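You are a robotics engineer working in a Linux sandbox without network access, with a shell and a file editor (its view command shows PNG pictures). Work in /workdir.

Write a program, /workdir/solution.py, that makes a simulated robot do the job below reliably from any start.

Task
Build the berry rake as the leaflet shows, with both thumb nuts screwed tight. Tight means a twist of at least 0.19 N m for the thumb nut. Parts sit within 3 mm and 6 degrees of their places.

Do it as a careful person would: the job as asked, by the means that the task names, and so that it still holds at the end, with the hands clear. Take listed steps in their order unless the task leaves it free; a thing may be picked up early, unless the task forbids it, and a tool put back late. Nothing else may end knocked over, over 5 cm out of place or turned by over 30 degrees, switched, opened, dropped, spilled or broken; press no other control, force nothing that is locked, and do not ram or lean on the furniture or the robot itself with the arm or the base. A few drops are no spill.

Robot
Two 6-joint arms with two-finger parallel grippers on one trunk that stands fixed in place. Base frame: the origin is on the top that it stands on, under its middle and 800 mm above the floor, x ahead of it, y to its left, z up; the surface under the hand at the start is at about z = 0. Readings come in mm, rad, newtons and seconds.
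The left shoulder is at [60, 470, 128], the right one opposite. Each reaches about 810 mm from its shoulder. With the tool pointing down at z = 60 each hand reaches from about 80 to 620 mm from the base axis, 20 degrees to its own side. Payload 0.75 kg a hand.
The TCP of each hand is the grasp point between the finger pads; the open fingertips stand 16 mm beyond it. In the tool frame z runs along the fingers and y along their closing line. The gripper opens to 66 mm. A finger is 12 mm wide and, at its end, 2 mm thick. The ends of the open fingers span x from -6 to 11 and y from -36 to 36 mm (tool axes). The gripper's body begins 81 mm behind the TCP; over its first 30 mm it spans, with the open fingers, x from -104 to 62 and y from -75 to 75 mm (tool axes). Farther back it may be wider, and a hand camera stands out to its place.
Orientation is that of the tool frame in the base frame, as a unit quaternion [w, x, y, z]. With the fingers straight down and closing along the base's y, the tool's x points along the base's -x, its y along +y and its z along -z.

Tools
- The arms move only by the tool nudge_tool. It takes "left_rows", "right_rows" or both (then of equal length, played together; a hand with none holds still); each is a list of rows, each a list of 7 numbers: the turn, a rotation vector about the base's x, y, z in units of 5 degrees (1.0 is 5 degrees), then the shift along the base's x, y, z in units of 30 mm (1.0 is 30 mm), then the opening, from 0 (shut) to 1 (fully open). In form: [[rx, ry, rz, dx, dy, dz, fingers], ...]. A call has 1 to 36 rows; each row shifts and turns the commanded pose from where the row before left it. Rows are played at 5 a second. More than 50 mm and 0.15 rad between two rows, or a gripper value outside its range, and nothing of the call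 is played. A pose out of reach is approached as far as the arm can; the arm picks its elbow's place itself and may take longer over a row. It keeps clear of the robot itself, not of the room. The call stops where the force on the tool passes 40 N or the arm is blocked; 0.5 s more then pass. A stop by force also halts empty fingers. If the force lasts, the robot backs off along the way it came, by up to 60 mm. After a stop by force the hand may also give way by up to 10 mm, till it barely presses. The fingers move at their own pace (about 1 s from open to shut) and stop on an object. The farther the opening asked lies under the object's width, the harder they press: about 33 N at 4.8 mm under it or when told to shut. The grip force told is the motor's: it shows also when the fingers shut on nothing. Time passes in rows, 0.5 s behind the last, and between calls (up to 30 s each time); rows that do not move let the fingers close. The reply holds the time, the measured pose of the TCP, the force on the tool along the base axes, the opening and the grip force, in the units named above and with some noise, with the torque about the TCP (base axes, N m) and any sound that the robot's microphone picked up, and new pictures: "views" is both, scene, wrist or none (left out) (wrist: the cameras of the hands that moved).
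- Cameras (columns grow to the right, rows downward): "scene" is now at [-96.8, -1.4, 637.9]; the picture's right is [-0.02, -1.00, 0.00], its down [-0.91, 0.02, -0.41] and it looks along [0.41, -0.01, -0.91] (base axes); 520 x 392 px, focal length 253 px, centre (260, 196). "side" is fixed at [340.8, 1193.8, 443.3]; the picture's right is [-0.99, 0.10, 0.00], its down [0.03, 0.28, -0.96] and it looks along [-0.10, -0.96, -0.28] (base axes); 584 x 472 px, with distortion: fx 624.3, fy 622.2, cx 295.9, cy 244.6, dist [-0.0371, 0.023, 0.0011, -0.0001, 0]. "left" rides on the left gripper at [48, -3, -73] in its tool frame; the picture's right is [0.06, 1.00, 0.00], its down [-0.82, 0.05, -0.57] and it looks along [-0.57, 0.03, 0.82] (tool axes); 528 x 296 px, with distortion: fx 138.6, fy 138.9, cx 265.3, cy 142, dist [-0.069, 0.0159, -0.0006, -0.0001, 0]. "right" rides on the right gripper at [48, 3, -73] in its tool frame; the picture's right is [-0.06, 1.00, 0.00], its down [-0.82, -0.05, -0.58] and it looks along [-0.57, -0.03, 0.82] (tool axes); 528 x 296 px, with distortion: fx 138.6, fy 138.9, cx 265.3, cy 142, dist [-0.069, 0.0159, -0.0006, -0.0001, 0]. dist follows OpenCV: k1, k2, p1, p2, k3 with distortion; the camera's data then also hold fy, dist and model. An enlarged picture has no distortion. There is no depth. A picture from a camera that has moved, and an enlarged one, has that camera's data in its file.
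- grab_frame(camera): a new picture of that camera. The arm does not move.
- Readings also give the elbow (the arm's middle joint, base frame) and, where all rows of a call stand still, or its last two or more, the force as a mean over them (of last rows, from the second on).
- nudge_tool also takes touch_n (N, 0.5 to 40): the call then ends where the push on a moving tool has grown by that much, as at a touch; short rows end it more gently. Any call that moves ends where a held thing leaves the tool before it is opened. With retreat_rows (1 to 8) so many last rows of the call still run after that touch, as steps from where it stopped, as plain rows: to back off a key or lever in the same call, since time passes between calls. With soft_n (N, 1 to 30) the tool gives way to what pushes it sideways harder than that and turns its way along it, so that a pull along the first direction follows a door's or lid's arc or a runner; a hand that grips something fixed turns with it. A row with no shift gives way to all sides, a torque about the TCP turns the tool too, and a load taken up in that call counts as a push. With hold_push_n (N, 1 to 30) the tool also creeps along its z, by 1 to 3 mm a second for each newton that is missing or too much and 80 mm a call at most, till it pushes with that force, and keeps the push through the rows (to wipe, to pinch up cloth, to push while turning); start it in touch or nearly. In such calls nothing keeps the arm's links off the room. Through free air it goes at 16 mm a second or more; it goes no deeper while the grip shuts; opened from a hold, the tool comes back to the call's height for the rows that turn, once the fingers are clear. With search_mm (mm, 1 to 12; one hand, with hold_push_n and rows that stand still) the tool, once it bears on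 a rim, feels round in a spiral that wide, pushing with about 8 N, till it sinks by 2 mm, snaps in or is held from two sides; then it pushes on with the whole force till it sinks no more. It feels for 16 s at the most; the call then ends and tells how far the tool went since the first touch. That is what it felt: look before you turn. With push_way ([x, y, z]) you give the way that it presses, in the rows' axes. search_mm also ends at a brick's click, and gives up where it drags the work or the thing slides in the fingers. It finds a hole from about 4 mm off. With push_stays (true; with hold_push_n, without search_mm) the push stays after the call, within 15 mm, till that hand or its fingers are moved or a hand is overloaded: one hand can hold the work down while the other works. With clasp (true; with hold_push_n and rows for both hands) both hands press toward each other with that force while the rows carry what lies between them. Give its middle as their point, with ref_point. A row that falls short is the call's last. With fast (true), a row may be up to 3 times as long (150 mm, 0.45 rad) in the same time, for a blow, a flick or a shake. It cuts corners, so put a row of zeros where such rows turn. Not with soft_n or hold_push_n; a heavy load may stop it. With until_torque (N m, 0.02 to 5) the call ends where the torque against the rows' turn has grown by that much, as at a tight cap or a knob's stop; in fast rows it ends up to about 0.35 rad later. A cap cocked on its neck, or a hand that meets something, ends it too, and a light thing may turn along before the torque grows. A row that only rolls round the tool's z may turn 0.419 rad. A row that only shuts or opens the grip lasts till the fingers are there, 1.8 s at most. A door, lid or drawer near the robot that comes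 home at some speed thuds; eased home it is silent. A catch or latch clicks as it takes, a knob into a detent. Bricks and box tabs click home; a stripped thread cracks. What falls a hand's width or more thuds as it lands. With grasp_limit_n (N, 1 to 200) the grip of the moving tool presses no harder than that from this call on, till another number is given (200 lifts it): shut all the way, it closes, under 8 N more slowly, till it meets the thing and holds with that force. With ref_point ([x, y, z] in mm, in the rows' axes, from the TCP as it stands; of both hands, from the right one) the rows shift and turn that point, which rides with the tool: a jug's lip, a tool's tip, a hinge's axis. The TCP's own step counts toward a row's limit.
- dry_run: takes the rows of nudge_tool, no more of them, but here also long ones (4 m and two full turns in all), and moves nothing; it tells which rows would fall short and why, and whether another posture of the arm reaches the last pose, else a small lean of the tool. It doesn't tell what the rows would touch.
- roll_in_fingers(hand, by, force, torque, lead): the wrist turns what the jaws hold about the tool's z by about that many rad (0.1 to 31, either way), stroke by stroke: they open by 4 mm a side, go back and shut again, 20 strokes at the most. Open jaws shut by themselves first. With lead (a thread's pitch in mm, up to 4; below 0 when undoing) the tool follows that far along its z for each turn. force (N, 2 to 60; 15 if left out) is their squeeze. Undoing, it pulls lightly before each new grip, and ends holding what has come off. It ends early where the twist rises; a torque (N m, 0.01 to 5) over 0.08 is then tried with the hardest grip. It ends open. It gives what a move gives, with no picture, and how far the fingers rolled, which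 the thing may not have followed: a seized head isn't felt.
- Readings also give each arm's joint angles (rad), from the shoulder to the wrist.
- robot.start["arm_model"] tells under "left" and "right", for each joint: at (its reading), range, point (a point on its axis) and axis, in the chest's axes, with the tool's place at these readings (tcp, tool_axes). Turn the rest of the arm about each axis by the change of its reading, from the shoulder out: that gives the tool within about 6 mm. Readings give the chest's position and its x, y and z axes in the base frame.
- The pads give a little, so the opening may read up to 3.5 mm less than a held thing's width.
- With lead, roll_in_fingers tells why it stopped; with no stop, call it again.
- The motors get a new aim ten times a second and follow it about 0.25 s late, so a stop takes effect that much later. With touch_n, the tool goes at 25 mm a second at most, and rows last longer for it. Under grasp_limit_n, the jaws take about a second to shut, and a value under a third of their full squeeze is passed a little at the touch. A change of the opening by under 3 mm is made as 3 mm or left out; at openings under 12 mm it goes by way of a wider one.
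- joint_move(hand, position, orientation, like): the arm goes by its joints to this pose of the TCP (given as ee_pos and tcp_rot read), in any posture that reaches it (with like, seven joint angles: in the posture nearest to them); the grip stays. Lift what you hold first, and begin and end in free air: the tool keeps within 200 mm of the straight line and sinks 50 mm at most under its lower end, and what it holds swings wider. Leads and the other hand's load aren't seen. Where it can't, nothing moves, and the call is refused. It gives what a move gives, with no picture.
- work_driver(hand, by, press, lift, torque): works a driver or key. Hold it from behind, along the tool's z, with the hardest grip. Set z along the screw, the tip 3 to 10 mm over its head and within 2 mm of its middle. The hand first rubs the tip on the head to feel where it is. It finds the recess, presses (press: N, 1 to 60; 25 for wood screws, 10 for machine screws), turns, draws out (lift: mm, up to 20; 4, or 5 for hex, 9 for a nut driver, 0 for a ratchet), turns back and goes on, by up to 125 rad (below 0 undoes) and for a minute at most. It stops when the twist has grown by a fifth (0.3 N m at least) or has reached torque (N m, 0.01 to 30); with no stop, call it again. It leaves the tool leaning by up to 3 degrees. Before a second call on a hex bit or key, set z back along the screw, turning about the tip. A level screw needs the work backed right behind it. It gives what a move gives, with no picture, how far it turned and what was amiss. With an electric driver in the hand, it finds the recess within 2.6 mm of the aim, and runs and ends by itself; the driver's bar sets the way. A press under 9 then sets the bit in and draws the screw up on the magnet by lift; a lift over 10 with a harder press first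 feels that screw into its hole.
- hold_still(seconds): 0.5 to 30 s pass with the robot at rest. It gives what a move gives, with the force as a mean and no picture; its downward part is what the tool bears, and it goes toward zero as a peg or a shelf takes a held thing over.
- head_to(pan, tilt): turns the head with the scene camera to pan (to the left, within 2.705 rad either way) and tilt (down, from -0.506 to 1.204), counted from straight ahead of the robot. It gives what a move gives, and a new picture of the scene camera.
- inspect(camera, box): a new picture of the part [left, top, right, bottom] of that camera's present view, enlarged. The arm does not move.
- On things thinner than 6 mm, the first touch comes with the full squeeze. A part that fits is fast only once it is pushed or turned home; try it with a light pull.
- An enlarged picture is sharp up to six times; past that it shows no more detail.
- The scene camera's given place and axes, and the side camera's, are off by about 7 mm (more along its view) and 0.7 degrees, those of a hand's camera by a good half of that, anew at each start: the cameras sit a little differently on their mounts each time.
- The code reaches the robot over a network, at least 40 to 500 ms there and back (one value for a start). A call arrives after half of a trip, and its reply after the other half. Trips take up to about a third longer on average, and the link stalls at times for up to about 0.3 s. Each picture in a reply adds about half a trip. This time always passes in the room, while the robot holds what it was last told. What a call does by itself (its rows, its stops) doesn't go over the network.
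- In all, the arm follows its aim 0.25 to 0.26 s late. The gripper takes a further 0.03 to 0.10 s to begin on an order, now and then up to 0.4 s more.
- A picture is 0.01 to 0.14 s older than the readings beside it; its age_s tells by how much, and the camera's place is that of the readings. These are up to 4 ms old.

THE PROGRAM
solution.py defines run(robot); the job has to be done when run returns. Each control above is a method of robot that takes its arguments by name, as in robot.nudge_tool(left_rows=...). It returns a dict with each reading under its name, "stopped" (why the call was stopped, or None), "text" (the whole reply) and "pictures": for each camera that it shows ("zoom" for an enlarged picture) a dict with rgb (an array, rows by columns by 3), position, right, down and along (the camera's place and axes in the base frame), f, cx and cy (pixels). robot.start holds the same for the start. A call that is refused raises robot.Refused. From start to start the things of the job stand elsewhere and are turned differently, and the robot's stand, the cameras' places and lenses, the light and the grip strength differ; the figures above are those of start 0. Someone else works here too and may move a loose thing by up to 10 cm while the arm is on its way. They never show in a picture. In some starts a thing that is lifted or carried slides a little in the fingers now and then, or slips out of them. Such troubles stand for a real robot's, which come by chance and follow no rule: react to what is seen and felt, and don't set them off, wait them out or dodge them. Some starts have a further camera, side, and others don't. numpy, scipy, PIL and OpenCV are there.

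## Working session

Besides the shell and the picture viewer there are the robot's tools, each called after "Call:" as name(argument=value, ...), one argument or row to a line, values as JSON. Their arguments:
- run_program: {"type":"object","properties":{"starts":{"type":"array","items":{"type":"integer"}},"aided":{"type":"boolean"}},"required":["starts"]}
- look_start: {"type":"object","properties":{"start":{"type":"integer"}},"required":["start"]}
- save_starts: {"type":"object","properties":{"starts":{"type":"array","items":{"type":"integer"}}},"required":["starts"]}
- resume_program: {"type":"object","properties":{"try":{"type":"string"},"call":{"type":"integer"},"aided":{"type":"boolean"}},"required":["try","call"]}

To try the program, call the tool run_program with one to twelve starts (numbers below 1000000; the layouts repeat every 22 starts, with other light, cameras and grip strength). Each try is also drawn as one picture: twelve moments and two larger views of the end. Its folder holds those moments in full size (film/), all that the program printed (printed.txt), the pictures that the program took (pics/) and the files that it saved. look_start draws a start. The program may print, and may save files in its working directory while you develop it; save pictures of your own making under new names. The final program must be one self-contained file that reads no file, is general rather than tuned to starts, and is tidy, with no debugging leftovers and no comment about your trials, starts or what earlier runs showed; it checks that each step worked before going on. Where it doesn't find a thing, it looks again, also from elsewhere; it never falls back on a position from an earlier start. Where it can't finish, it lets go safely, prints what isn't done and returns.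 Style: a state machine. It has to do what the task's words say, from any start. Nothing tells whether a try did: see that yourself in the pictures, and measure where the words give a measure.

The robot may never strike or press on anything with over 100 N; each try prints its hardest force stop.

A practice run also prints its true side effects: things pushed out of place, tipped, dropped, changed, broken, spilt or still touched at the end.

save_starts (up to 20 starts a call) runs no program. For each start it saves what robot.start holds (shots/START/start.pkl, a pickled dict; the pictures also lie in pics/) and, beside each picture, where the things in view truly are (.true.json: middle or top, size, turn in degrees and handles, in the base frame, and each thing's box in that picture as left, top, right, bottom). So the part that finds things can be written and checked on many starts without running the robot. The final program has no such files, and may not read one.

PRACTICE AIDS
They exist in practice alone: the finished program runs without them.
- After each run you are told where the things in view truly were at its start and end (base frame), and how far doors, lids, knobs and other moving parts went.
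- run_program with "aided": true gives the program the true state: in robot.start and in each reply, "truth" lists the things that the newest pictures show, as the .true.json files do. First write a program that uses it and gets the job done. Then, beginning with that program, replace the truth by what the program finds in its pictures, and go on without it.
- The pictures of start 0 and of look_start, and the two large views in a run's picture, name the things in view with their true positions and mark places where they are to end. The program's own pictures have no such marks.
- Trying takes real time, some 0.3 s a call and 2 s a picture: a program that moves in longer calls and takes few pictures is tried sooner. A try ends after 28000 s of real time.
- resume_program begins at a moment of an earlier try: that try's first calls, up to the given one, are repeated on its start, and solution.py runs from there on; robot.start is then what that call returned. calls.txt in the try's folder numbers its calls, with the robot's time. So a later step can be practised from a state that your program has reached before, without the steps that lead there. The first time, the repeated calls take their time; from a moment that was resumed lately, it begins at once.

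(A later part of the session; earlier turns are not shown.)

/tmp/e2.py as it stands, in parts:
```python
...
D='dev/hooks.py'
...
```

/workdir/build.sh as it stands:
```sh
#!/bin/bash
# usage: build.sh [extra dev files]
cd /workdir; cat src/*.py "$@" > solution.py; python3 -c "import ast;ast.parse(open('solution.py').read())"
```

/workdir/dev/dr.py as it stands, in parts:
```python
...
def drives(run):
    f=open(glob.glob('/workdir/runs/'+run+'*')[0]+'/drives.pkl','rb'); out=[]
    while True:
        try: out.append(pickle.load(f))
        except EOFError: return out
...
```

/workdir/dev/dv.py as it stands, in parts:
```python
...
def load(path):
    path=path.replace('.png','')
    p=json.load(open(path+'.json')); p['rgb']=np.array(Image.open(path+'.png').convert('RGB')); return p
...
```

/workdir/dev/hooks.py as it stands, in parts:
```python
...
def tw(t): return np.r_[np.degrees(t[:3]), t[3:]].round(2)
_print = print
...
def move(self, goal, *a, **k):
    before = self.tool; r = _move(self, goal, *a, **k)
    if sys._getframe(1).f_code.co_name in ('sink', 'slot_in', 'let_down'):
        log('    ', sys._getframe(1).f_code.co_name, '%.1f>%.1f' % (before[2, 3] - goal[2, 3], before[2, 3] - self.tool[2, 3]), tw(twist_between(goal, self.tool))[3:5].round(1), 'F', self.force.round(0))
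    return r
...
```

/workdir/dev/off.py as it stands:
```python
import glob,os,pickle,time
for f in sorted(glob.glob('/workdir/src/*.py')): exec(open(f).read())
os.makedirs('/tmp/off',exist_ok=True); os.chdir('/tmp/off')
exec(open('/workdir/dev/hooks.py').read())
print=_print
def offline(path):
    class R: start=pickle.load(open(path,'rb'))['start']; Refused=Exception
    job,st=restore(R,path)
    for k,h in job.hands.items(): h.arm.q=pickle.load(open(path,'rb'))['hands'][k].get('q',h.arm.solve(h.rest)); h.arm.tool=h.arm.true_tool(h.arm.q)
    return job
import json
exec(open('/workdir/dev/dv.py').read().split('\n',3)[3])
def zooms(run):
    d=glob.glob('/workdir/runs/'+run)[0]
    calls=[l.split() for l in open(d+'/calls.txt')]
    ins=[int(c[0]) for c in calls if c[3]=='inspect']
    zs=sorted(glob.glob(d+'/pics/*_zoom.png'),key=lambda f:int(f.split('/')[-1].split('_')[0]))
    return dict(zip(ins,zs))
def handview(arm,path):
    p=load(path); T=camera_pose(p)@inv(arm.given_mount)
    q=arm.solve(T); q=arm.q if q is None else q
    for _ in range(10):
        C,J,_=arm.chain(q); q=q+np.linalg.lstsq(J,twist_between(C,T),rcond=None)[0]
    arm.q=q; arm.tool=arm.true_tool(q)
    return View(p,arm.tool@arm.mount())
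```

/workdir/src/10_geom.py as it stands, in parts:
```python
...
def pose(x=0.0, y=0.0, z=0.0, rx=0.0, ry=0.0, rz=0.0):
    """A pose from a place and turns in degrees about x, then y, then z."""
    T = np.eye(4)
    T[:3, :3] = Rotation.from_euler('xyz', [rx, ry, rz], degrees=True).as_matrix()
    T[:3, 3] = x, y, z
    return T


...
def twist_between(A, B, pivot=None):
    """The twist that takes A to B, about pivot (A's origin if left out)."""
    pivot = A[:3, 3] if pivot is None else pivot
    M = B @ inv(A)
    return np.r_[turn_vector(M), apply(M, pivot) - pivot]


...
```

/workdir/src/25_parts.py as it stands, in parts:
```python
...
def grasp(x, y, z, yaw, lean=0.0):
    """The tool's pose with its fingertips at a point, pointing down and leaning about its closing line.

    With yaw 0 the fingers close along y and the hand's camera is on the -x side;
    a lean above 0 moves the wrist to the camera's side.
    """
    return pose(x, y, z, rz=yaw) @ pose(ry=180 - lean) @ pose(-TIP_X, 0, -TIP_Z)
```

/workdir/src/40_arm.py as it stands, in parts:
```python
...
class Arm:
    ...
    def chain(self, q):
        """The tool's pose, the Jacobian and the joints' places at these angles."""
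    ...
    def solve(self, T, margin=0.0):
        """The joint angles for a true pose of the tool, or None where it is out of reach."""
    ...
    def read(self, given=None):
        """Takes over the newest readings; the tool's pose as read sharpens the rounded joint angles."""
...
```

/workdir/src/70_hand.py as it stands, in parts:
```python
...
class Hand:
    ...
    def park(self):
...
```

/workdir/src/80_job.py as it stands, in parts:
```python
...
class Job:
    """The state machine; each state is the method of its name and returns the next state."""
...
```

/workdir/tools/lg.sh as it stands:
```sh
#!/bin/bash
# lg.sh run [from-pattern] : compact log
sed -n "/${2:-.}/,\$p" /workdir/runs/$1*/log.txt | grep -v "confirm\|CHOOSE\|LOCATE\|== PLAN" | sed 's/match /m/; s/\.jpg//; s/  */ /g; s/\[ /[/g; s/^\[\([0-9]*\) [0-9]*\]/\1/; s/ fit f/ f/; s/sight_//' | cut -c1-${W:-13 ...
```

Call:
run_program(
  starts=[74,75,76,77,78,80,81,83],
)

```text
start 74: the program ran to its end; ended at 944 s after 627 calls; force stops 0; side effects: none; picture: runs/034_start74/film.png
truly, at the start (base frame, mm): steel comb middle [238.0, 2.0, 20.0], turned 109.0 degrees; red side middle [383.0, 85.0, 41.0], turned -90.0 degrees; red side middle [328.0, 85.0, 41.0], turned -90.0 degrees; blue gate middle [223.0, -305.0, 30.0], turned -90.0 degrees; top board middle [363.0, -327.0, 28.0], turned -90.0 degrees; rake handle middle [346.0, -455.0, 42.0], turned 0.0 degrees; thumb nut middle [287.0, 158.0, 21.0], turned 81.0 degrees; thumb nut middle [265.0, 251.0, 8.0], turned 29.0 degrees; berry rake leaflet middle [525.0, -255.0, 133.0], turned -90.0 degrees; rake body middle [330.0, -155.0, 62.0], turned -90.0 degrees; pouch top middle [519.0, 243.0, 127.0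]; rake parts board middle [298.0, -155.0, 15.0], turned -90.0 degrees; mycorrhizae pouch middle [459.0, 278.0, 54.0], turned -121.0 degrees; worm castings sack middle [643.0, 129.0, 106.0], turned -125.0 degrees; small spray bottle middle [270.0, -585.0, 112.0], turned 110.0 degrees; sack top middle [704.0, 105.0, 332.0]
truly, at the end (base frame, mm): steel comb middle [248.0, -154.0, 30.0], turned -92.0 degrees; red side middle [295.0, -90.0, 51.0], turned -2.0 degrees; red side middle [292.0, -221.0, 51.0], turned -1.0 degrees; blue gate middle [305.0, -156.0, 60.0], turned 89.0 degrees; top board middle [326.0, -157.0, 84.0], turned -91.0 degrees; rake handle middle [340.0, -157.0, 118.0], turned -91.0 degrees; thumb nut middle [287.0, 158.0, 21.0], turned 81.0 degrees; thumb nut middle [265.0, 251.0, 8.0], turned 29.0 degrees; small spray bottle middle [270.0, -585.0, 112.0], turned 110.0 degrees; potting scoop middle [224.0, 532.0, 21.0], turned -95.0 degrees; ball of twine middle [335.0, 430.0, 35.0], turned -90.0 degrees; plant label middle [328.0, 535.0, 1.0], turned -90.0 degrees; measuring jug middle [475.0, 540.0, 73.0], turned 0.0 degrees; mycorrhizae pouch middle [459.0, 278.0, 54.0], turned -121.0 degrees; pouch top middle [519.0, 243.0, 127.0]; rake body middle [326.0, -157.0, 62.0], turned -92.0 degrees
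[275] pick: the right arm was stopped: stopped in row 7 (right hand): the held thing left the tool; the commanded pose is now the measured one
[302] pick: the gate has left the fingers
[334] pick: the gate has left the fingers
[416] pick: the top has left the fingers
[439] pick: the right arm was stopped: stopped in row 8 (right hand): the held thing left the tool; the commanded pose is now the measured one
[534] pick: the handle has left the fingers
[565] pick: the handle has left the fingers
reached step 6

start 75: the program ran to its end; ended at 695 s after 530 calls; force stops 0; side effects: none; picture: runs/034_start75/film.png
truly, at the start (base frame, mm): steel comb middle [263.0, -55.0, 20.0], turned -90.0 degrees; red side middle [383.0, 35.0, 41.0], turned -90.0 degrees; red side middle [328.0, 35.0, 41.0], turned -90.0 degrees; blue gate middle [223.0, -355.0, 30.0], turned -90.0 degrees; top board middle [363.0, -377.0, 28.0], turned -90.0 degrees; rake handle middle [346.0, -505.0, 42.0], turned 0.0 degrees; thumb nut middle [169.0, 51.0, 13.0], turned -109.0 degrees; thumb nut middle [233.0, 167.0, 8.0], turned -20.0 degrees; ball of twine middle [322.0, 367.0, 35.0], turned -90.0 degrees; measuring jug middle [475.0, 490.0, 73.0], turned 0.0 degrees; rake body middle [330.0, -205.0, 62.0], turned -90.0 degrees; berry rake leaflet middle [525.0, -305.0, 133.0], turned -90.0 degrees; plant label middle [328.0, 485.0, 1.0], turned -90.0 degrees; rake parts board middle [298.0, -205.0, 15.0], turned -90.0 degrees; potting scoop middle [213.0, 382.0, 21.0], turned -94.0 degrees; mycorrhizae pouch middle [459.0, 228.0, 54.0], turned -121.0 degrees
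truly, at the end (base frame, mm): steel comb middle [242.0, -205.0, 30.0], turned -89.0 degrees; red side middle [287.0, -139.0, 51.0], turned 0.0 degrees; red side middle [289.0, -270.0, 51.0], turned 1.0 degrees; blue gate middle [215.0, -475.0, 16.0], turned -90.0 degrees; top board middle [363.0, -377.0, 28.0], turned -90.0 degrees; rake handle middle [346.0, -505.0, 42.0], turned 0.0 degrees; thumb nut middle [169.0, 51.0, 13.0], turned -109.0 degrees; thumb nut middle [233.0, 167.0, 8.0], turned -20.0 degrees; small spray bottle middle [270.0, -635.0, 112.0], turned 110.0 degrees; potting scoop middle [213.0, 382.0, 21.0], turned -94.0 degrees; ball of twine middle [322.0, 367.0, 35.0], turned -90.0 degrees; plant label middle [328.0, 485.0, 1.0], turned -90.0 degrees; measuring jug middle [475.0, 490.0, 73.0], turned 0.0 degrees; rake body middle [320.0, -204.0, 62.0], turned -89.0 degrees; rake parts board middle [298.0, -205.0, 15.0], turned -90.0 degrees; berry rake leaflet middle [525.0, -305.0, 133.0], turned -90.0 degrees
truly, parts that move: small spray bottle trigger turns from 0 (shut) to 20 (open) degrees: -0 at the start, -0 to -0 on the way, -0 at the end
[276] pick: the gate has left the fingers
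[344] pick: the gate has left the fingers
[375] pick: the right arm was stopped: stopped in row 6 (right hand): the held thing left the tool; the commanded pose is now the measured one
[397] plan: no grip serves for the gate
[425] pick: the right arm was stopped: stopped in row 3 (right hand): the held thing left the tool; the commanded pose is now the measured one
[449] plan: no grip serves for the gate
[480] pick: the fingers did not get round the gate
[502] plan: no grip serves for the gate
[527] pick: the fingers did not get round the gate
[530] not done: gate, top board, handle, right nut, left nut

start 76: the program ran to its end; ended at 704 s after 556 calls; force stops 0; side effects: none; picture: runs/034_start76/film.png
truly, at the start (base frame, mm): steel comb middle [230.0, -9.0, 20.0], turned 96.0 degrees; red side middle [383.0, -15.0, 41.0], turned -90.0 degrees; red side middle [328.0, -15.0, 41.0], turned -90.0 degrees; blue gate middle [223.0, -405.0, 30.0], turned -90.0 degrees; top board middle [363.0, -427.0, 28.0], turned -90.0 degrees; rake handle middle [346.0, -555.0, 42.0], turned 0.0 degrees; thumb nut middle [254.0, 142.0, 8.0], turned -137.0 degrees; thumb nut middle [290.0, 79.0, 21.0], turned -175.0 degrees; measuring jug middle [475.0, 440.0, 73.0], turned 0.0 degrees; berry rake leaflet middle [525.0, -355.0, 133.0], turned -90.0 degrees; plant label middle [328.0, 435.0, 1.0], turned -90.0 degrees; ball of twine middle [326.0, 342.0, 35.0], turned -94.0 degrees; rake body middle [330.0, -255.0, 62.0], turned -90.0 degrees; rake parts board middle [298.0, -255.0, 15.0], turned -90.0 degrees; dry leaf middle [426.0, 639.0, 2.0], turned -48.0 degrees; measuring spoon middle [510.0, 306.0, 4.0], turned -25.0 degrees
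truly, at the end (base frame, mm): steel comb middle [249.0, -254.0, 30.0], turned -90.0 degrees; red side middle [295.0, -188.0, 51.0], turned 0.0 degrees; red side middle [295.0, -319.0, 51.0], turned 0.0 degrees; blue gate middle [306.0, -253.0, 60.0], turned 90.0 degrees; top board middle [326.0, -254.0, 84.0], turned -90.0 degrees; rake handle middle [341.0, -253.0, 118.0], turned -90.0 degrees; thumb nut middle [254.0, 142.0, 8.0], turned -137.0 degrees; thumb nut middle [290.0, 79.0, 21.0], turned -175.0 degrees; small spray bottle middle [270.0, -685.0, 112.0], turned 110.0 degrees; ball of twine middle [326.0, 342.0, 35.0], turned -94.0 degrees; potting scoop middle [217.0, 327.0, 21.0], turned -83.0 degrees; plant label middle [328.0, 435.0, 1.0], turned -90.0 degrees; measuring jug middle [475.0, 440.0, 73.0], turned 0.0 degrees; rake body middle [327.0, -253.0, 62.0], turned -90.0 degrees; rake parts board middle [298.0, -255.0, 15.0], turned -90.0 degrees; grow bag rim middle [129.0, 836.0, 193.0]
[257] pick: the gate has left the fingers
[315] pick: the gate has left the fingers
[390] pick: the top has left the fingers
[481] pick: the handle has left the fingers
[506] pick: the handle has left the fingers
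reached step 6

start 77: the program ran to its end; ended at 617 s after 505 calls; force stops 0; side effects: none; picture: runs/034_start77/film.png
truly, at the start (base frame, mm): steel comb middle [263.0, -105.0, 20.0], turned -90.0 degrees; red side middle [383.0, -15.0, 41.0], turned -90.0 degrees; red side middle [328.0, -15.0, 41.0], turned -90.0 degrees; blue gate middle [223.0, -405.0, 30.0], turned -90.0 degrees; top board middle [363.0, -427.0, 28.0], turned -90.0 degrees; rake handle middle [346.0, -555.0, 42.0], turned 0.0 degrees; thumb nut middle [231.0, -208.0, 21.0], turned 135.0 degrees; thumb nut middle [144.0, -70.0, 8.0], turned -12.0 degrees; measuring jug middle [475.0, 440.0, 73.0], turned 0.0 degrees; plant label middle [328.0, 435.0, 1.0], turned -90.0 degrees; ball of twine middle [322.0, 341.0, 35.0], turned -95.0 degrees; small spray bottle trigger middle [280.0, -714.0, 180.0], turned to -0.0 degrees (shut 0.0, open 20.0); berry rake leaflet middle [525.0, -355.0, 133.0], turned -90.0 degrees; small spray bottle middle [270.0, -685.0, 112.0], turned 110.0 degrees; potting scoop middle [228.0, 422.0, 21.0], turned -90.0 degrees; rake body middle [331.0, -255.0, 62.0], turned -90.0 degrees
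truly, at the end (base frame, mm): steel comb middle [247.0, -253.0, 30.0], turned -89.0 degrees; red side middle [292.0, -187.0, 51.0], turned 1.0 degrees; red side middle [294.0, -318.0, 51.0], turned 1.0 degrees; blue gate middle [223.0, -405.0, 30.0], turned -90.0 degrees; top board middle [363.0, -427.0, 28.0], turned -90.0 degrees; rake handle middle [346.0, -555.0, 42.0], turned 0.0 degrees; thumb nut middle [233.0, -14.0, 21.0], turned -15.0 degrees; thumb nut middle [144.0, -70.0, 8.0], turned -12.0 degrees; potting scoop middle [228.0, 422.0, 21.0], turned -90.0 degrees; small spray bottle middle [270.0, -685.0, 112.0], turned 110.0 degrees; ball of twine middle [322.0, 341.0, 35.0], turned -95.0 degrees; plant label middle [328.0, 435.0, 1.0], turned -90.0 degrees; measuring jug middle [475.0, 440.0, 73.0], turned 0.0 degrees; rake body middle [326.0, -252.0, 62.0], turned -89.0 degrees; rake parts board middle [298.0, -255.0, 15.0], turned -90.0 degrees; grow bag rim middle [129.0, 836.0, 193.0]
truly, parts that move: small spray bottle trigger turns from 0 (shut) to 20 (open) degrees: -0 at the start, -0 to -0 on the way, -0 at the end
[278] pick: the right arm was stopped: stopped in row 6 (right hand): the held thing left the tool; the commanded pose is now the measured one
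[308] plan: no grip serves for the gate
[339] plan: no grip serves for the gate
[363] plan: no grip serves for the gate
[394] plan: no grip serves for the gate
[420] plan: no grip serves for the gate
[442] plan: no grip serves for the gate
[468] plan: no grip serves for the gate
[502] plan: no grip serves for the gate
[505] not done: gate, top board, handle, right nut, left nut

start 78: the program ran to its end; ended at 588 s after 476 calls; force stops 1, the hardest at 54 N; side effects: mister tipped; mister on the floor; mister was pushed out of place; mister was dropped, not set down; picture: runs/034_start78/film.png
truly, at the start (base frame, mm): steel comb middle [139.0, -89.0, 14.0], turned -7.0 degrees; red side middle [383.0, -15.0, 41.0], turned -90.0 degrees; red side middle [328.0, -15.0, 41.0], turned -90.0 degrees; blue gate middle [223.0, -405.0, 30.0], turned -90.0 degrees; top board middle [363.0, -427.0, 28.0], turned -90.0 degrees; rake handle middle [346.0, -555.0, 42.0], turned 0.0 degrees; thumb nut middle [316.0, 110.0, 8.0], turned 120.0 degrees; thumb nut middle [282.0, 5.0, 21.0], turned 144.0 degrees; measuring jug middle [475.0, 440.0, 73.0], turned 0.0 degrees; plant label middle [328.0, 435.0, 1.0], turned -90.0 degrees; ball of twine middle [320.0, 302.0, 35.0], turned -90.0 degrees; dry leaf middle [426.0, 639.0, 2.0], turned -48.0 degrees; measuring spoon middle [510.0, 306.0, 4.0], turned -25.0 degrees; potting scoop middle [203.0, 309.0, 21.0], turned -78.0 degrees; rake body middle [331.0, -255.0, 62.0], turned -90.0 degrees; mycorrhizae pouch middle [459.0, 178.0, 54.0], turned -121.0 degrees
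truly, at the end (base frame, mm): steel comb middle [245.0, -255.0, 30.0], turned -89.0 degrees; red side middle [291.0, -188.0, 51.0], turned 0.0 degrees; red side middle [292.0, -320.0, 51.0], turned 1.0 degrees; blue gate middle [176.0, -419.0, 14.0], turned -59.0 degrees; top board middle [363.0, -427.0, 28.0], turned -90.0 degrees; rake handle middle [346.0, -555.0, 42.0], turned 0.0 degrees; thumb nut middle [316.0, 110.0, 8.0], turned 120.0 degrees; thumb nut middle [282.0, 5.0, 21.0], turned 144.0 degrees; potting scoop middle [203.0, 309.0, 21.0], turned -78.0 degrees; ball of twine middle [320.0, 302.0, 35.0], turned -90.0 degrees; plant label middle [328.0, 435.0, 1.0], turned -90.0 degrees; measuring jug middle [475.0, 440.0, 73.0], turned 0.0 degrees; grow bag rim middle [129.0, 836.0, 193.0]; dry leaf middle [426.0, 639.0, 2.0], turned -48.0 degrees; open grow bag middle [129.0, 836.0, 77.0], turned -90.0 degrees
truly, parts that move: small spray bottle trigger turns from 0 (shut) to 20 (open) degrees: -0 at the start, -0 to -0 on the way, -0 at the end
[276] pick: the gate has left the fingers
[286] pick: the right arm was stopped: stopped in row 10 (right hand): the arm was blocked (arm near the robot's body); the commanded pose is now the measured one
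[371] pick: the fingers did not get round the gate
[402] pick: the right arm was stopped: stopped in row 3 (right hand): the force on the tool passed its limit at 54 N (the readings are from after the stop); the commanded pose is now the measured one
[435] pick: the fingers did not get round the gate
[471] pick: out of reach
[476] locate: no clear way
[476] recover: no clear way
[476] recover: no clear way
[476] give_up: no clear way
[476] not done: gate, top board, handle, right nut, left nut

start 80: the program ran to its end; ended at 960 s after 727 calls; force stops 0; side effects: none; picture: runs/034_start80/film.png
truly, at the start (base frame, mm): steel comb middle [263.0, 95.0, 20.0], turned -90.0 degrees; red side middle [383.0, 185.0, 41.0], turned -90.0 degrees; red side middle [328.0, 185.0, 41.0], turned -90.0 degrees; blue gate middle [223.0, -205.0, 30.0], turned -90.0 degrees; top board middle [363.0, -227.0, 28.0], turned -90.0 degrees; rake handle middle [346.0, -355.0, 42.0], turned 0.0 degrees; thumb nut middle [289.0, 331.0, 8.0], turned 83.0 degrees; thumb nut middle [283.0, 208.0, 21.0], turned -34.0 degrees; rake body middle [330.0, -55.0, 62.0], turned -90.0 degrees; rake parts board middle [298.0, -55.0, 15.0], turned -90.0 degrees; berry rake leaflet middle [525.0, -155.0, 133.0], turned -90.0 degrees; pouch top middle [519.0, 343.0, 127.0]; mycorrhizae pouch middle [459.0, 378.0, 54.0], turned -121.0 degrees; worm castings sack middle [643.0, 229.0, 106.0], turned -125.0 degrees; sack top middle [704.0, 205.0, 332.0]; ball of twine middle [315.0, 535.0, 35.0], turned -82.0 degrees
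truly, at the end (base frame, mm): steel comb middle [241.0, -57.0, 30.0], turned -88.0 degrees; red side middle [285.0, 9.0, 51.0], turned 2.0 degrees; red side middle [288.0, -122.0, 51.0], turned 2.0 degrees; blue gate middle [298.0, -57.0, 60.0], turned 91.0 degrees; top board middle [319.0, -55.0, 84.0], turned -88.0 degrees; rake handle middle [334.0, -55.0, 118.0], turned -88.0 degrees; thumb nut middle [289.0, 331.0, 8.0], turned 83.0 degrees; thumb nut middle [283.0, 208.0, 21.0], turned -34.0 degrees; small spray bottle trigger middle [280.0, -514.0, 180.0], turned to -0.0 degrees (shut 0.0, open 20.0); small spray bottle middle [270.0, -485.0, 112.0], turned 110.0 degrees; ball of twine middle [315.0, 535.0, 35.0], turned -82.0 degrees; potting scoop middle [210.0, 648.0, 21.0], turned -95.0 degrees; mycorrhizae pouch middle [459.0, 378.0, 54.0], turned -121.0 degrees; plant label middle [328.0, 635.0, 1.0], turned -90.0 degrees; pouch top middle [519.0, 343.0, 127.0]; measuring jug middle [475.0, 640.0, 73.0], turned 0.0 degrees
truly, parts that move: small spray bottle trigger turns from 0 (shut) to 20 (open) degrees: -0 at the start, -0 to -0 on the way, -0 at the end
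[114] fit: the right arm was stopped: stopped in row 3 (right hand): the held thing left the tool; the commanded pose is now the measured one
[154] fit: the right arm was stopped: stopped in row 4 (right hand): the held thing left the tool; the commanded pose is now the measured one
[394] pick: the gate has left the fingers
[429] pick: the gate has left the fingers
[456] pick: the right arm was stopped: stopped in row 3 (right hand): the held thing left the tool; the commanded pose is now the measured one
[564] pick: the top has left the fingers
[644] pick: the handle has left the fingers
[668] pick: the handle has left the fingers
reached step 6

start 81: the program ran to its end; ended at 924 s after 563 calls; force stops 0; side effects: none; picture: runs/034_start81/film.png
truly, at the start (base frame, mm): steel comb middle [180.0, 136.0, 20.0], turned -97.0 degrees; red side middle [383.0, 185.0, 41.0], turned -90.0 degrees; red side middle [328.0, 185.0, 41.0], turned -90.0 degrees; blue gate middle [223.0, -205.0, 30.0], turned -90.0 degrees; top board middle [363.0, -227.0, 28.0], turned -90.0 degrees; rake handle middle [346.0, -355.0, 42.0], turned 0.0 degrees; thumb nut middle [263.0, 188.0, 21.0], turned 102.0 degrees; thumb nut middle [296.0, 335.0, 8.0], turned 147.0 degrees; rake body middle [330.0, -55.0, 62.0], turned -90.0 degrees; rake parts board middle [298.0, -55.0, 15.0], turned -90.0 degrees; berry rake leaflet middle [525.0, -155.0, 133.0], turned -90.0 degrees; pouch top middle [519.0, 343.0, 127.0]; mycorrhizae pouch middle [459.0, 378.0, 54.0], turned -121.0 degrees; worm castings sack middle [643.0, 229.0, 106.0], turned -125.0 degrees; small spray bottle middle [270.0, -485.0, 112.0], turned 110.0 degrees; sack top middle [704.0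, 205.0, 332.0]
truly, at the end (base frame, mm): steel comb middle [250.0, -59.0, 30.0], turned -89.0 degrees; red side middle [295.0, 7.0, 51.0], turned 1.0 degrees; red side middle [297.0, -124.0, 51.0], turned 1.0 degrees; blue gate middle [307.0, -58.0, 60.0], turned 91.0 degrees; top board middle [328.0, -57.0, 84.0], turned -89.0 degrees; rake handle middle [343.0, -57.0, 118.0], turned -89.0 degrees; thumb nut middle [263.0, 188.0, 21.0], turned 102.0 degrees; thumb nut middle [296.0, 335.0, 8.0], turned 147.0 degrees; small spray bottle trigger middle [280.0, -514.0, 180.0], turned to -0.0 degrees (shut 0.0, open 20.0); small spray bottle middle [270.0, -485.0, 112.0], turned 110.0 degrees; ball of twine middle [314.0, 517.0, 35.0], turned -81.0 degrees; potting scoop middle [209.0, 620.0, 21.0], turned -88.0 degrees; mycorrhizae pouch middle [459.0, 378.0, 54.0], turned -121.0 degrees; plant label middle [324.0, 628.0, 1.0], turned -93.0 degrees; pouch top middle [519.0, 343.0, 127.0]; measuring jug middle [475.0, 640.0, 73.0], turned 0.0 degrees
truly, parts that move: small spray bottle trigger turns from 0 (shut) to 20 (open) degrees: -0 at the start, -0 to -0 on the way, -0 at the end
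[306] pick: the gate has left the fingers
[339] pick: the gate has left the fingers
[407] pick: the top has left the fingers
[485] pick: the handle has left the fingers
[509] pick: the handle has left the fingers
reached step 6

start 83: the program ran to its end; ended at 1182 s after 715 calls; force stops 0; side effects: none; picture: runs/034_start83/film.png
truly, at the start (base frame, mm): steel comb middle [143.0, 119.0, 18.0], turned 155.0 degrees; red side middle [383.0, 85.0, 41.0], turned -90.0 degrees; red side middle [328.0, 85.0, 41.0], turned -90.0 degrees; blue gate middle [223.0, -305.0, 30.0], turned -90.0 degrees; top board middle [363.0, -327.0, 28.0], turned -90.0 degrees; rake handle middle [346.0, -455.0, 42.0], turned 0.0 degrees; thumb nut middle [252.0, -21.0, 21.0], turned 108.0 degrees; thumb nut middle [246.0, 241.0, 8.0], turned -180.0 degrees; berry rake leaflet middle [525.0, -255.0, 133.0], turned -90.0 degrees; rake body middle [330.0, -155.0, 62.0], turned -90.0 degrees; rake parts board middle [298.0, -155.0, 15.0], turned -90.0 degrees; small spray bottle middle [270.0, -585.0, 112.0], turned 110.0 degrees; small spray bottle trigger middle [280.0, -614.0, 180.0], turned to -0.0 degrees (shut 0.0, open 20.0); pouch top middle [519.0, 243.0, 127.0]; mycorrhizae pouch middle [459.0, 278.0, 54.0], turned -121.0 degrees; worm castings sack middle [643.0, 129.0, 106.0], turned -125.0 degrees
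truly, at the end (base frame, mm): steel comb middle [250.0, -156.0, 30.0], turned -89.0 degrees; red side middle [295.0, -90.0, 51.0], turned 1.0 degrees; red side middle [297.0, -221.0, 51.0], turned 1.0 degrees; blue gate middle [307.0, -155.0, 60.0], turned 91.0 degrees; top board middle [329.0, -154.0, 84.0], turned -89.0 degrees; rake handle middle [344.0, -155.0, 118.0], turned 91.0 degrees; thumb nut middle [252.0, -21.0, 21.0], turned 108.0 degrees; thumb nut middle [246.0, 241.0, 8.0], turned -180.0 degrees; small spray bottle middle [270.0, -585.0, 112.0], turned 110.0 degrees; potting scoop middle [225.0, 405.0, 21.0], turned -91.0 degrees; ball of twine middle [324.0, 426.0, 35.0], turned -90.0 degrees; plant label middle [328.0, 535.0, 1.0], turned -90.0 degrees; measuring jug middle [475.0, 540.0, 73.0], turned 0.0 degrees; mycorrhizae pouch middle [459.0, 278.0, 54.0], turned -121.0 degrees; berry rake leaflet middle [525.0, -255.0, 133.0], turned -90.0 degrees; rake body middle [329.0, -155.0, 62.0], turned -89.0 degrees
truly, parts that move: small spray bottle trigger turns from 0 (shut) to 20 (open) degrees: -0 at the start, -0 to -0 on the way, -0 at the end
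[96] pick: the right arm was stopped: stopped in row 7 (right hand): the held thing left the tool; the commanded pose is now the measured one
[125] fit: the right arm was stopped: stopped in row 5 (right hand): the held thing left the tool; the commanded pose is now the measured one
[147] pick: the comb is not where it was
[346] pick: the gate has left the fingers
[370] pick: the gate has left the fingers
[402] pick: the fingers shut to 6.6 mm on the gate
[436] pick: the right arm was stopped: stopped in row 3 (right hand): the held thing left the tool; the commanded pose is now the measured one
[500] pick: the top has left the fingers
[584] pick: the handle has left the fingers
[626] hand_over: the handle has left the fingers
[646] pick: the handle does not show in the fingers
reached step 6
```

```bash
cd /workdir; W=150 tools/lg.sh 034_start78 "DROP gate" | grep -v "sink\|_match\|settle" | head -50; echo; W=150 tools/lg.sh 034_start77 "^\[278" | head -24
```

```text
273 PRINT DROP gate h 65 [-2. 15. 7.]
274 grip 29.0 -> 28.9 force 0
276 grip 0.0 -> 0.0 force 26
276 PRINT pick: the gate has left the fingers
276 == RECOVER 
280 f079_near m0.61 n 716 [-0.21 0.04 0.08 -0.21 0.21 -0.02]
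280 body [332.5 -250.9 13. ] yaw 0.5 tilt 0.0
285 identify f080_identify gate m0.77 n 164 [184.76 -415.33 13.81] yaw 9 tilt 72
285 == PICK gate right cost 90.1 lean 73 yaw -59 ->None tilt 72
286 STOPPED nudge_tool stopped in row 10 (right hand): the arm was blocked (arm near the robot's body); the commanded pose is now the measured one
286 PRINT pick: the right arm was stopped: stopped in row 10 (right hand): the arm was blocked (arm near the robot's body); the commanded pose is now 
286 == RECOVER 
289 f081_near m0.61 n 715 [-0.19 0.02 0.01 -0.01 0.08 -0.01]
289 body [332.5 -250.8 13. ] yaw 0.5 tilt 0.0
290 == PICK gate right cost 90.1 lean 73 yaw 121 ->None tilt 72
294 f083_part m0.51 n 114 [1.81 0.41 -0.47 -0.36 0.21 -3.39]
294 other way up -0.58
297 f086_part m0.49 n 111 [0.68 0.72 0.11 0.01 -0.02 -0.64]
301 f087_part m0.00 n 0 [0. 0. 0. -0. 0. -0.]
371 relax ease push [0. 0. 0.] moved [-16.3 -45.2 63.3] F [-8. 8. 2.]
371 PRINT pick: the fingers did not get round the gate
371 == RECOVER 
376 f088_near m0.62 n 715 [-0.19 -0. 0.01 -0.01 0.02 0.01]
376 body [332.5 -250.8 13. ] yaw 0.5 tilt 0.0
377 == SCOUT 
383 identify f090_identify gate m0.42 n 125 [185.53 -416.29 15.11] yaw 16 tilt 83
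390 identify f091_identify gate m0.50 n 163 [184.59 -415.15 15.59] yaw -87 tilt 93
390 == PICK gate right cost 90.1 lean 95 yaw 121 ->None tilt 93
394 f092_part m0.47 n 127 [0.98 0.58 0.15 0.2 -0.28 -2.65]
394 other way up -0.52
397 f095_part m0.41 n 86 [-0.07 -0.38 0.39 -1.3 2.35 -0.1 ]
399 f096_part m0.38 n 92 [0.25 0.25 -0.21 -0.58 0.1 0.15]
402 STOPPED nudge_tool stopped in row 3 (right hand): the force on the tool passed its limit at 54 N (the readings are from after the stop); the comma
402 PRINT pick: the right arm was stopped: stopped in row 3 (right hand): the force on the tool passed its limit at 54 N (the readings are from after 
402 == RECOVER 
406 f097_near m0.62 n 715 [-0.2 0.01 -0.01 -0.01 -0.01 0.01]
406 body [332.5 -250.8 13. ] yaw 0.5 tilt 0.0
407 == PICK gate right cost 90.8 lean 95 yaw -59 ->None tilt 93
410 f099_part m0.40 n 94 [2.28 -2.61 -0.39 1.13 -4.1 0.39]
414 f100_part m0.40 n 109 [-0.01 -0.33 0.05 0.31 -0.04 -0.02]
435 relax ease push [1.1 -0. -11. ] moved [-3. -3.8 4.1] F [1. 2. 1.]
435 PRINT pick: the fingers did not get round the gate
435 == RECOVER 
439 f101_near m0.61 n 715 [-0.19 0.02 -0. 0.01 -0. -0. ]
439 body [332.5 -250.8 13. ] yaw 0.5 tilt 0.0
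445 identify f103_identify gate m0.76 n 164 [184.61 -415.18 14.05] yaw 9 tilt 72
445 == SCOUT 
451 identify f104_identify gate m0.44 n 120 [185.26 -415.73 14.79] yaw -19 tilt 86
451 == PICK gate right cost 15.7 lean 84 yaw 120 ->[310.97 -251.02 72.75] tilt 86
455 f105_part m0.54 n 169 [-1.43 -2.06 0.21 -0.35 0.16 -1.03]

278 STOPPED nudge_tool stopped in row 6 (right hand): the held thing left the tool; the commanded pose is now the measured one
278 PRINT pick: the right arm was stopped: stopped in row 6 (right hand): the held thing left the tool; the commanded pose is now the measured one
278 == RECOVER 
282 f079_near m0.59 n 713 [-0.1 0.17 -0.03 0.29 -0.61 -0.33]
282 body [324.4 -255. 13. ] yaw 0.3 tilt 0.0
287 identify f080_identify gate m0.49 n 198 [220.62 -406.82 31.08] yaw 179 tilt 2
287 == PICK gate right cost 0.1 lean 0 yaw -90 ->[302.9 -255.13 72.75] tilt 0
291 f081_part m0.61 n 110 [0.07 0.11 -0.27 -0.09 -0.77 -0.53]
291 f082_match m0.42 n 111 [0.06 5.16 0.1 1.66 0.01 -0.94]
291 f083_match m0.62 n 107 [0.67 0.04 0.02 0.01 0.16 0.54]
291 other way up 0.05
294 f084_part m0.55 n 110 [0.14 -0.04 -0.02 0. -0.04 -0.19]
294 f085_match m0.38 n 126 [-0.65 -0.33 -0.13 0.74 0.04 -0.05]
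294 f086_match m0.56 n 110 [0.08 -0.02 -0. 0. 0.02 0.06]
294 other way up 0.09
294 == SCOUT 
301 identify f087_identify gate m0.48 n 162 [221.78 -406.97 30.18] yaw -1 tilt 5
301 == PICK gate right cost 0.5 lean 0 yaw -90 ->[302.9 -255.13 72.75] tilt 6
305 f088_part m0.58 n 112 [-0.01 -0.05 -0.26 1.84 -3.7 -8.43]
305 f089_match m0.46 n 117 [0.46 -1.55 0.59 -1.95 0.54 0.23]
305 f090_match m0.58 n 112 [-0.13 -0.09 0. 0.03 -0.01 -0.2 ]
305 other way up 0.02
308 f091_part m0.57 n 110 [0.21 -0.15 -0. 0.07 0.12 -0.1 ]
308 f092_match m0.47 n 117 [0.47 -1.28 0.57 -2.02 0.44 0.67]
```

View /workdir/runs/034_start78/film.png

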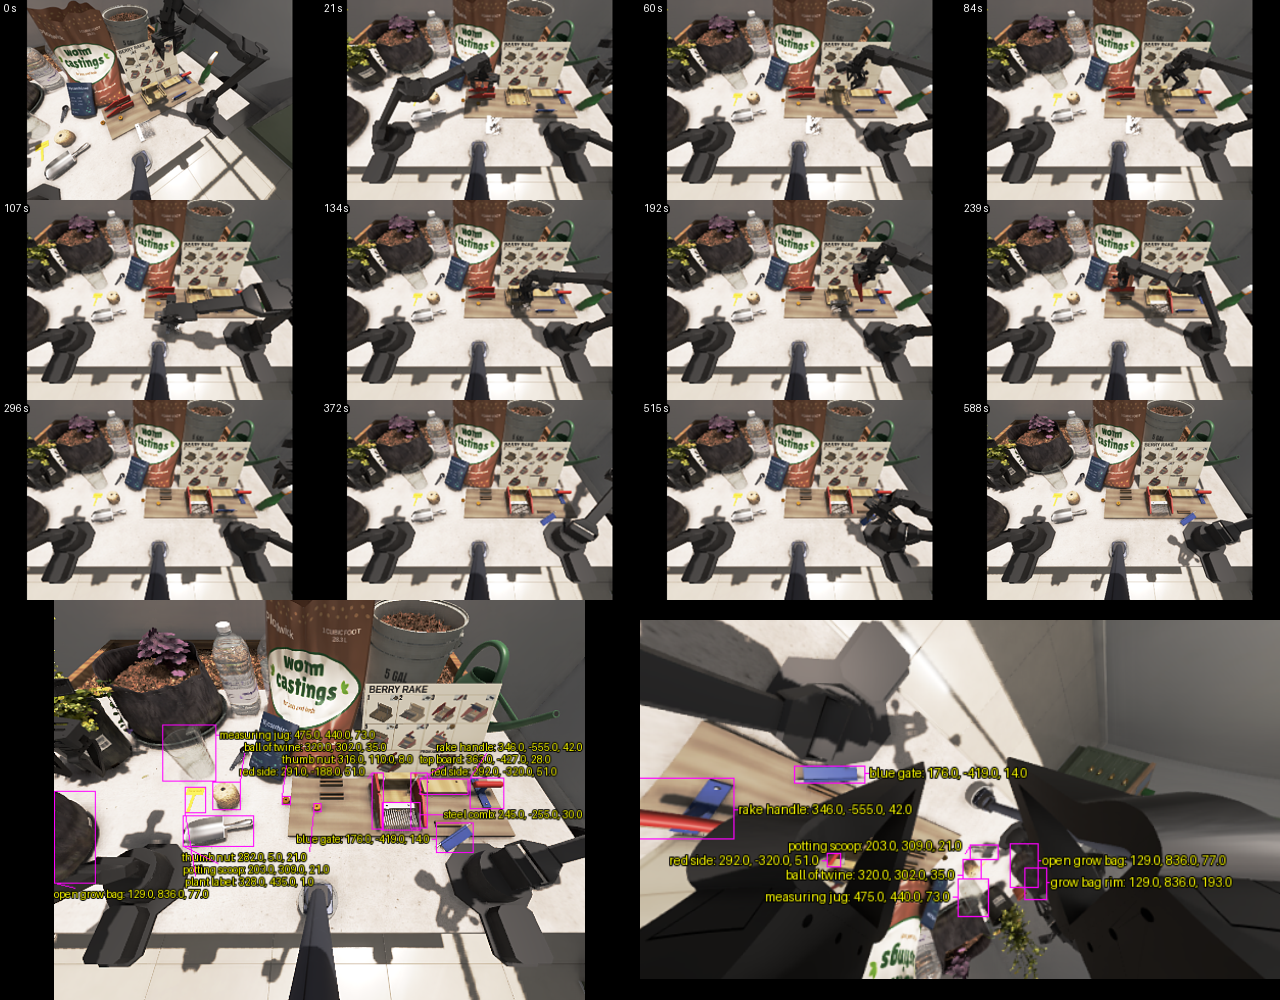

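```bash
cd /workdir && cat > dev/dr2.py <<'E'
exec(open('/workdir/dev/off.py').read())
run=sys.argv[1]; d='/workdir/runs/'+run
job=offline(sorted(glob.glob(d+'/state_*.pkl'))[0]); f=open(d+'/drives.pkl','rb'); D=[]
while True:
    try: D.append(pickle.load(f))
    except EOFError: break
ns=[tuple(map(int,a.split('-'))) for a in sys.argv[2:]]
for x in D:
    if any(a<=x['n']<=b for a,b in ns):
        a=job.hands[x['arm']].arm; T=a.chain(x['q1'])[0]
        print(x['n'],x['who'],x['rows'],'q',x['q1'],'want',x['want'],'at',T[:3,3].round(0),'aim-',tw(twist_between(T,x['aim1'])).round(0))
E
python3 dev/dr2.py 034_start78 255-262 284-304 391-403 452-472; sed -n 286,287p runs/034_start78/calls.txt | cut -c1-200
```

```text
256 move 5 q [0.82 0.16 1.78 0.09 1.3  0.89] want [0.82 0.15 1.78 0.09 1.3  0.89] at [ 297. -189.  110.] aim- [ 2. -2. -0.  4.  3.  8.]
259 park 12 q [-0.02 -0.7   1.88  0.01  1.94  0.06] want [-0.01 -0.7   1.9  -0.    1.93  0.07] at [ 195. -470.  309.] aim- [ 0. -1. -0.  0. -2.  0.]
260 park 1 q [-0.02 -0.7   1.89 -0.    1.93  0.07] want [-0.01 -0.7   1.9  -0.    1.93  0.07] at [ 195. -473.  309.] aim- [ 0. -0. -0. -0. -0. -5.]
262 approach 12 q [ 0.39 -0.53  2.51 -0.    1.17 -1.1 ] want [ 0.4  -0.53  2.51 -0.01  1.16 -1.09] at [ 220. -403.   98.] aim- [ 0. -0.  0.  1.  1. -5.]
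287 move 5 q [ 0.31 -0.81  2.44 -0.01  1.51  1.18] want [ 0.32 -0.81  2.45 -0.01  1.51  1.19] at [ 179. -434.  160.] aim- [-0.  0. -0. -2.  1. -0.]
288 park 8 q [-0.02 -0.69  1.9   0.01  1.93  0.07] want [-0.01 -0.7   1.9  -0.    1.93  0.07] at [ 196. -471.  304.] aim- [-1. -0.  0. -3. -2. -1.]
291 go_over 16 q [ 0.36 -0.76  2.62  0.01  1.28 -1.4 ] want [ 0.45 -0.7   2.7  -0.01  1.14 -1.57] at [ 175. -424.  102.] aim- [  0.  -1.  15.  -6.   7. -33.]
292 go_over 1 q [ 0.36 -0.76  2.62  0.01  1.28 -1.4 ] want [ 0.45 -0.7   2.7  -0.01  1.14 -1.57] at [ 175. -424.  102.] aim- [ -1.  -2.  30.  -7.  14. -62.]
295 approach 5 q [ 0.37 -0.76  2.62  0.01  1.28 -1.4 ] want [ 1.03 -0.56  2.65 -0.12  1.08 -0.93] at [ 175. -423.  101.] aim- [ -6.  -5.  44. -27.  86. -94.]
296 approach 1 q [ 0.37 -0.76  2.62  0.01  1.28 -1.4 ] want [ 1.03 -0.56  2.65 -0.12  1.08 -0.93] at [ 175. -423.  101.] aim- [ -12.   -9.   58.  -49.  154. -128.]
298 move 13 q [ 0.37 -0.76  2.62  0.01  1.28 -1.4 ] want [ 1.01 -0.5   2.7  -0.1   0.96 -0.95] at [ 175. -423.  101.] aim- [ -16.  -12.   72.  -71.  223. -184.]
299 settle 1 q [ 0.37 -0.76  2.62  0.01  1.28 -1.4 ] want [ 1.11 -0.68  2.79 -0.09  1.   -0.89] at [ 175. -423.  101.] aim- [ -19.  -18.   86. -117.  277. -237.]
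303 move 42 q [ 0.05 -0.83  2.66 -0.21  1.51 -1.84] want [ 1.01 -0.47  2.72 -0.11  0.91 -0.94] at [ 133. -507.  106.] aim- [  -5.  -19.   95.  -98.  431. -305.]
304 settle 1 q [ 0.05 -0.83  2.66 -0.21  1.51 -1.84] want [ 1.24 -0.87  2.87  0.14  1.31 -0.76] at [ 133. -507.  106.] aim- [   0.  -24.   95. -180.  521. -363.]
391 go_over 4 q [ 0.46 -0.75  2.62 -0.01  1.27 -1.33] want [ 0.45 -0.71  2.69 -0.01  1.15 -1.57] at [ 175. -415.  101.] aim- [ -37.   -7.  -59. -464.  385.   34.]
392 go_over 1 q [ 0.46 -0.75  2.62 -0.01  1.27 -1.33] want [ 0.45 -0.71  2.69 -0.01  1.15 -1.57] at [ 175. -415.  101.] aim- [ -35.  -11.  -47. -465.  384.    7.]
395 approach 4 q [ 0.14 -0.63  2.65 -0.08  1.05 -1.87] want [ 0.15 -0.63  2.65 -0.09  1.05 -1.84] at [ 216. -461.   76.] aim- [ -28.  -22.  -49. -465.  383.    8.]
396 approach 1 q [ 0.15 -0.63  2.65 -0.09  1.05 -1.84] want [ 0.15 -0.63  2.65 -0.09  1.05 -1.84] at [ 217. -462.   77.] aim- [ -28.  -22.  -49. -465.  384.    8.]
398 move 3 q [ 0.17 -0.58  2.71 -0.1   0.94 -1.81] want [ 0.17 -0.58  2.71 -0.1   0.94 -1.81] at [ 215. -460.   54.] aim- [ -28.  -22.  -49. -466.  385.    6.]
400 move 1 q [ 0.17 -0.56  2.73 -0.1   0.9  -1.8 ] want [ 0.16 -0.55  2.73 -0.1   0.89 -1.81] at [ 213. -460.   46.] aim- [ -28.  -22.  -49. -465.  384.    5.]
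401 settle 1 q [ 0.17 -0.55  2.73 -0.1   0.88 -1.81] want [ 0.17 -0.55  2.73 -0.1   0.89 -1.81] at [ 215. -459.   44.] aim- [ -27.  -22.  -48. -465.  385.    7.]
403 move 6 q [-0.15 -0.46  2.62  0.03  1.02 -2.12] want [-0.15 -0.45  2.61  0.03  1.02 -2.12] at [ 221. -489.   57.] aim- [-0. -1. -0.  5. -1.  3.]
452 go_over 16 q [ 0.42 -0.74  2.62  0.    1.27 -0.65] want [ 0.44 -0.7   2.69 -0.01  1.14 -1.57] at [ 175. -417.  100.] aim- [  -5.   16.   53.  -17.  -39. -147.]
453 go_over 1 q [ 0.42 -0.74  2.62  0.    1.27 -0.65] want [ 0.44 -0.7   2.69 -0.01  1.14 -1.57] at [ 175. -417.  100.] aim- [ -13.   13.  107.  -17.  -38. -174.]
456 approach 8 q [ 0.42 -0.74  2.62  0.    1.27 -0.65] want [ 0.22 -0.66  2.67  0.14  1.18 -1.85] at [ 175. -417.  100.] aim- [ -13.   -2.  160.  -16.  -39. -199.]
457 approach 1 q [ 0.42 -0.74  2.62  0.    1.27 -0.65] want [ 0.22 -0.66  2.67  0.14  1.18 -1.85] at [ 175. -417.  100.] aim- [   8.   17. -145.  -15.  -39. -224.]
459 move 25 q [ 0.42 -0.74  2.62  0.    1.27 -0.65] want [ 0.23 -0.62  2.74  0.14  1.05 -1.86] at [ 175. -417.  100.] aim- [   2.   24.  -90.  -15.  -40. -272.]
460 settle 1 q [ 0.42 -0.74  2.62  0.    1.27 -0.65] want [ 0.23 -0.73  2.78  0.13  1.03 -1.83] at [ 175. -417.  100.] aim- [  -0.   21.  -37.  -15.  -43. -318.]
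464 move 69 q [ 0.35 -0.87  2.62  0.16  1.54 -1.  ] want [ 0.19 -0.65  2.79  0.16  0.99 -1.93] at [ 121. -413.  120.] aim- [ -10.    7.    6.   36.  -50. -392.]
465 settle 1 q [ 0.35 -0.87  2.62  0.16  1.54 -1.  ] want [ 0.26 -0.73  2.8   0.07  1.06 -1.85] at [ 121. -413.  120.] aim- [ -10.  -10.   47.   75.  -67. -464.]
469 move 81 q [ 0.88 -1.07  2.53  0.26  1.9  -0.56] want [ 0.19 -0.6   2.82  0.17  0.92 -1.95] at [  36. -424.  170.] aim- [   5.  -27.   70.  144.  -66. -537.]
470 settle 1 q [ 0.88 -1.07  2.53  0.26  1.9  -0.56] want [-0.13 -0.95  2.9  -0.25  1.42 -2.35] at [  36. -424.  170.] aim- [  19.  -27.  114.  188. -164. -655.]
286 333.6 s nudge_tool
287 335.4 s nudge_tool
```

```bash
cd /workdir && python3 - <<'E'
import json,glob,collections,pickle,numpy as np
S=collections.defaultdict(set)
for f in glob.glob('/workdir/shots/*/pics/*.true.json'):
    t=json.load(open(f)); t=t if isinstance(t,list) else t['things']
    for x in t:
        c=x.get('centre') or x.get('top')
        if c and (c[0]<200 and abs(c[1])>330 or 'mister' in x['name']): S[x['name']].add((tuple(c),tuple(x.get('size') or ())))
for k,v in S.items(): print(k,sorted(v)[:6])
E=[]
for d in glob.glob('/workdir/runs/031*'):
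    f=open(d+'/drives.pkl','rb')
    while True:
        try: x=pickle.load(f); E.append(np.r_[np.abs(x['q1']-x['want']),x['q1']])
        except EOFError: break
E=np.array(E); np.set_printoptions(precision=3,suppress=True); print(len(E),E[:,:6].max(0),np.percentile(E[:,:6],99.9,axis=0)); print(E[:,6:].min(0),E[:,6:].max(0))
E
python3 dev/dr2.py 034_start78 305-371 | cut -c1-150 | awk 'NR%2==0' | head -12; python3 dev/dr2.py 034_start78 471-480
cat > dev/x.py <<'E'
def run(robot):
    job=Job(robot); _JOB[0]=job; job.park(); arm=job.hands['right'].arm; out=[]
    rng=np.random.default_rng(0)
    for n in range(500):
        r,z,yaw=rng.uniform(70,200),rng.uniform(2,140),rng.uniform(-180,180)
        T=pose(60+r,-470,z,ry=rng.uniform(-20,40),rx=rng.normal()*10)@grasp(0,0,0,yaw)
        q=arm.solve(T)
        if q is None: continue
        s=twist_between(arm.aim,T)
        rep=robot.dry_run(right_rows=[np.r_[np.degrees(s[:3])/5,s[3:]/30,0.5].tolist()])
        out.append((T,q,rep['text']))
    pickle.dump(out,open('dry.pkl','wb'))
    T=grasp(175,-424,60,-70); rep=arm.move(T,25.0); _print(rep['text'][:700])
E
./build.sh dev/hooks.py dev/x.py
```

```text
5004 [0.078 0.152 0.268 0.051 0.168 0.09 ] [0.07  0.104 0.209 0.043 0.135 0.07 ]
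[-0.28  -0.725  0.227 -1.089  0.612 -2.805] [1.662 1.017 2.619 1.209 2.137 2.693]
308 settle 1 q [ 0.04 -0.57  2.62 -0.23  1.23 -1.87] want [ 0.87 -0.77  2.92  0.02  1.09 -1.14] at [ 190. -506.   80.] aim- [   1.  -49.   90. -308.  
311 move 1 q [-0.71  0.91  0.54 -1.04  2.06 -2.96] want [-0.71  0.9   0.55 -1.03  2.06 -2.95] at [ 330. -904.  203.] aim- [  62.  -35.   71. -312.  75
313 move 1 q [-0.71  0.9   0.62 -1.01  2.03 -2.91] want [-0.71  0.9   0.59 -1.02  2.04 -2.93] at [ 330. -904.  184.] aim- [  62.  -36.   71. -314.  75
315 move 1 q [-0.71  0.88  0.66 -0.99  2.   -2.86] want [-0.71  0.89  0.66 -0.99  2.01 -2.87] at [ 329. -904.  178.] aim- [  61.  -35.   72. -314.  75
317 move 1 q [-0.71  0.88  0.69 -0.98  1.99 -2.85] want [-0.71  0.89  0.68 -0.98  1.99 -2.85] at [ 329. -903.  171.] aim- [  62.  -35.   71. -313.  75
319 move 1 q [-0.71  0.88  0.7  -0.98  1.98 -2.83] want [-0.71  0.89  0.69 -0.98  1.99 -2.84] at [ 330. -904.  168.] aim- [  62.  -35.   71. -313.  75
321 move 1 q [-0.71  0.89  0.71 -0.97  1.98 -2.82] want [-0.71  0.89  0.71 -0.97  1.98 -2.82] at [ 330. -904.  162.] aim- [  63.  -35.   71. -313.  75
323 move 1 q [-0.71  0.89  0.73 -0.97  1.97 -2.8 ] want [-0.71  0.89  0.73 -0.96  1.97 -2.8 ] at [ 329. -904.  156.] aim- [  62.  -36.   72. -313.  75
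325 move 1 q [-0.71  0.88  0.76 -0.96  1.95 -2.77] want [-0.71  0.89  0.75 -0.96  1.95 -2.78] at [ 329. -904.  148.] aim- [  62.  -35.   71. -312.  75
327 move 1 q [-0.71  0.89  0.77 -0.95  1.94 -2.77] want [-0.71  0.89  0.76 -0.95  1.95 -2.77] at [ 329. -904.  142.] aim- [  63.  -35.   71. -312.  75
329 move 1 q [-0.71  0.89  0.77 -0.94  1.94 -2.75] want [-0.71  0.89  0.77 -0.95  1.94 -2.76] at [ 330. -904.  139.] aim- [  62.  -35.   72. -312.  75
331 move 1 q [-0.71  0.89  0.79 -0.94  1.93 -2.74] want [-0.71  0.9   0.79 -0.94  1.93 -2.74] at [ 329. -904.  133.] aim- [  63.  -35.   71. -311.  75
473 move 16 q [2.62 0.15 0.7  0.94 1.89 1.31] want [2.62 0.14 0.71 0.94 1.88 1.3 ] at [-325. -426.  490.] aim- [  75.  -24.   35.  144.  118. -455.]
474 park 19 q [ 1.92 -0.94  1.72  0.27  1.91  1.27] want [-0.01 -0.7   1.9  -0.    1.93  0.07] at [ -16. -406.  391.] aim- [ -64.  -77.    2.  352.   52. -547.]
475 park 1 q [ 1.83 -0.94  1.72  0.31  1.94  1.2 ] want [-0.01 -0.7   1.9  -0.    1.93  0.07] at [ -15. -408.  390.] aim- [-118.  -55.  -25.  560.  -15. -633.]
```

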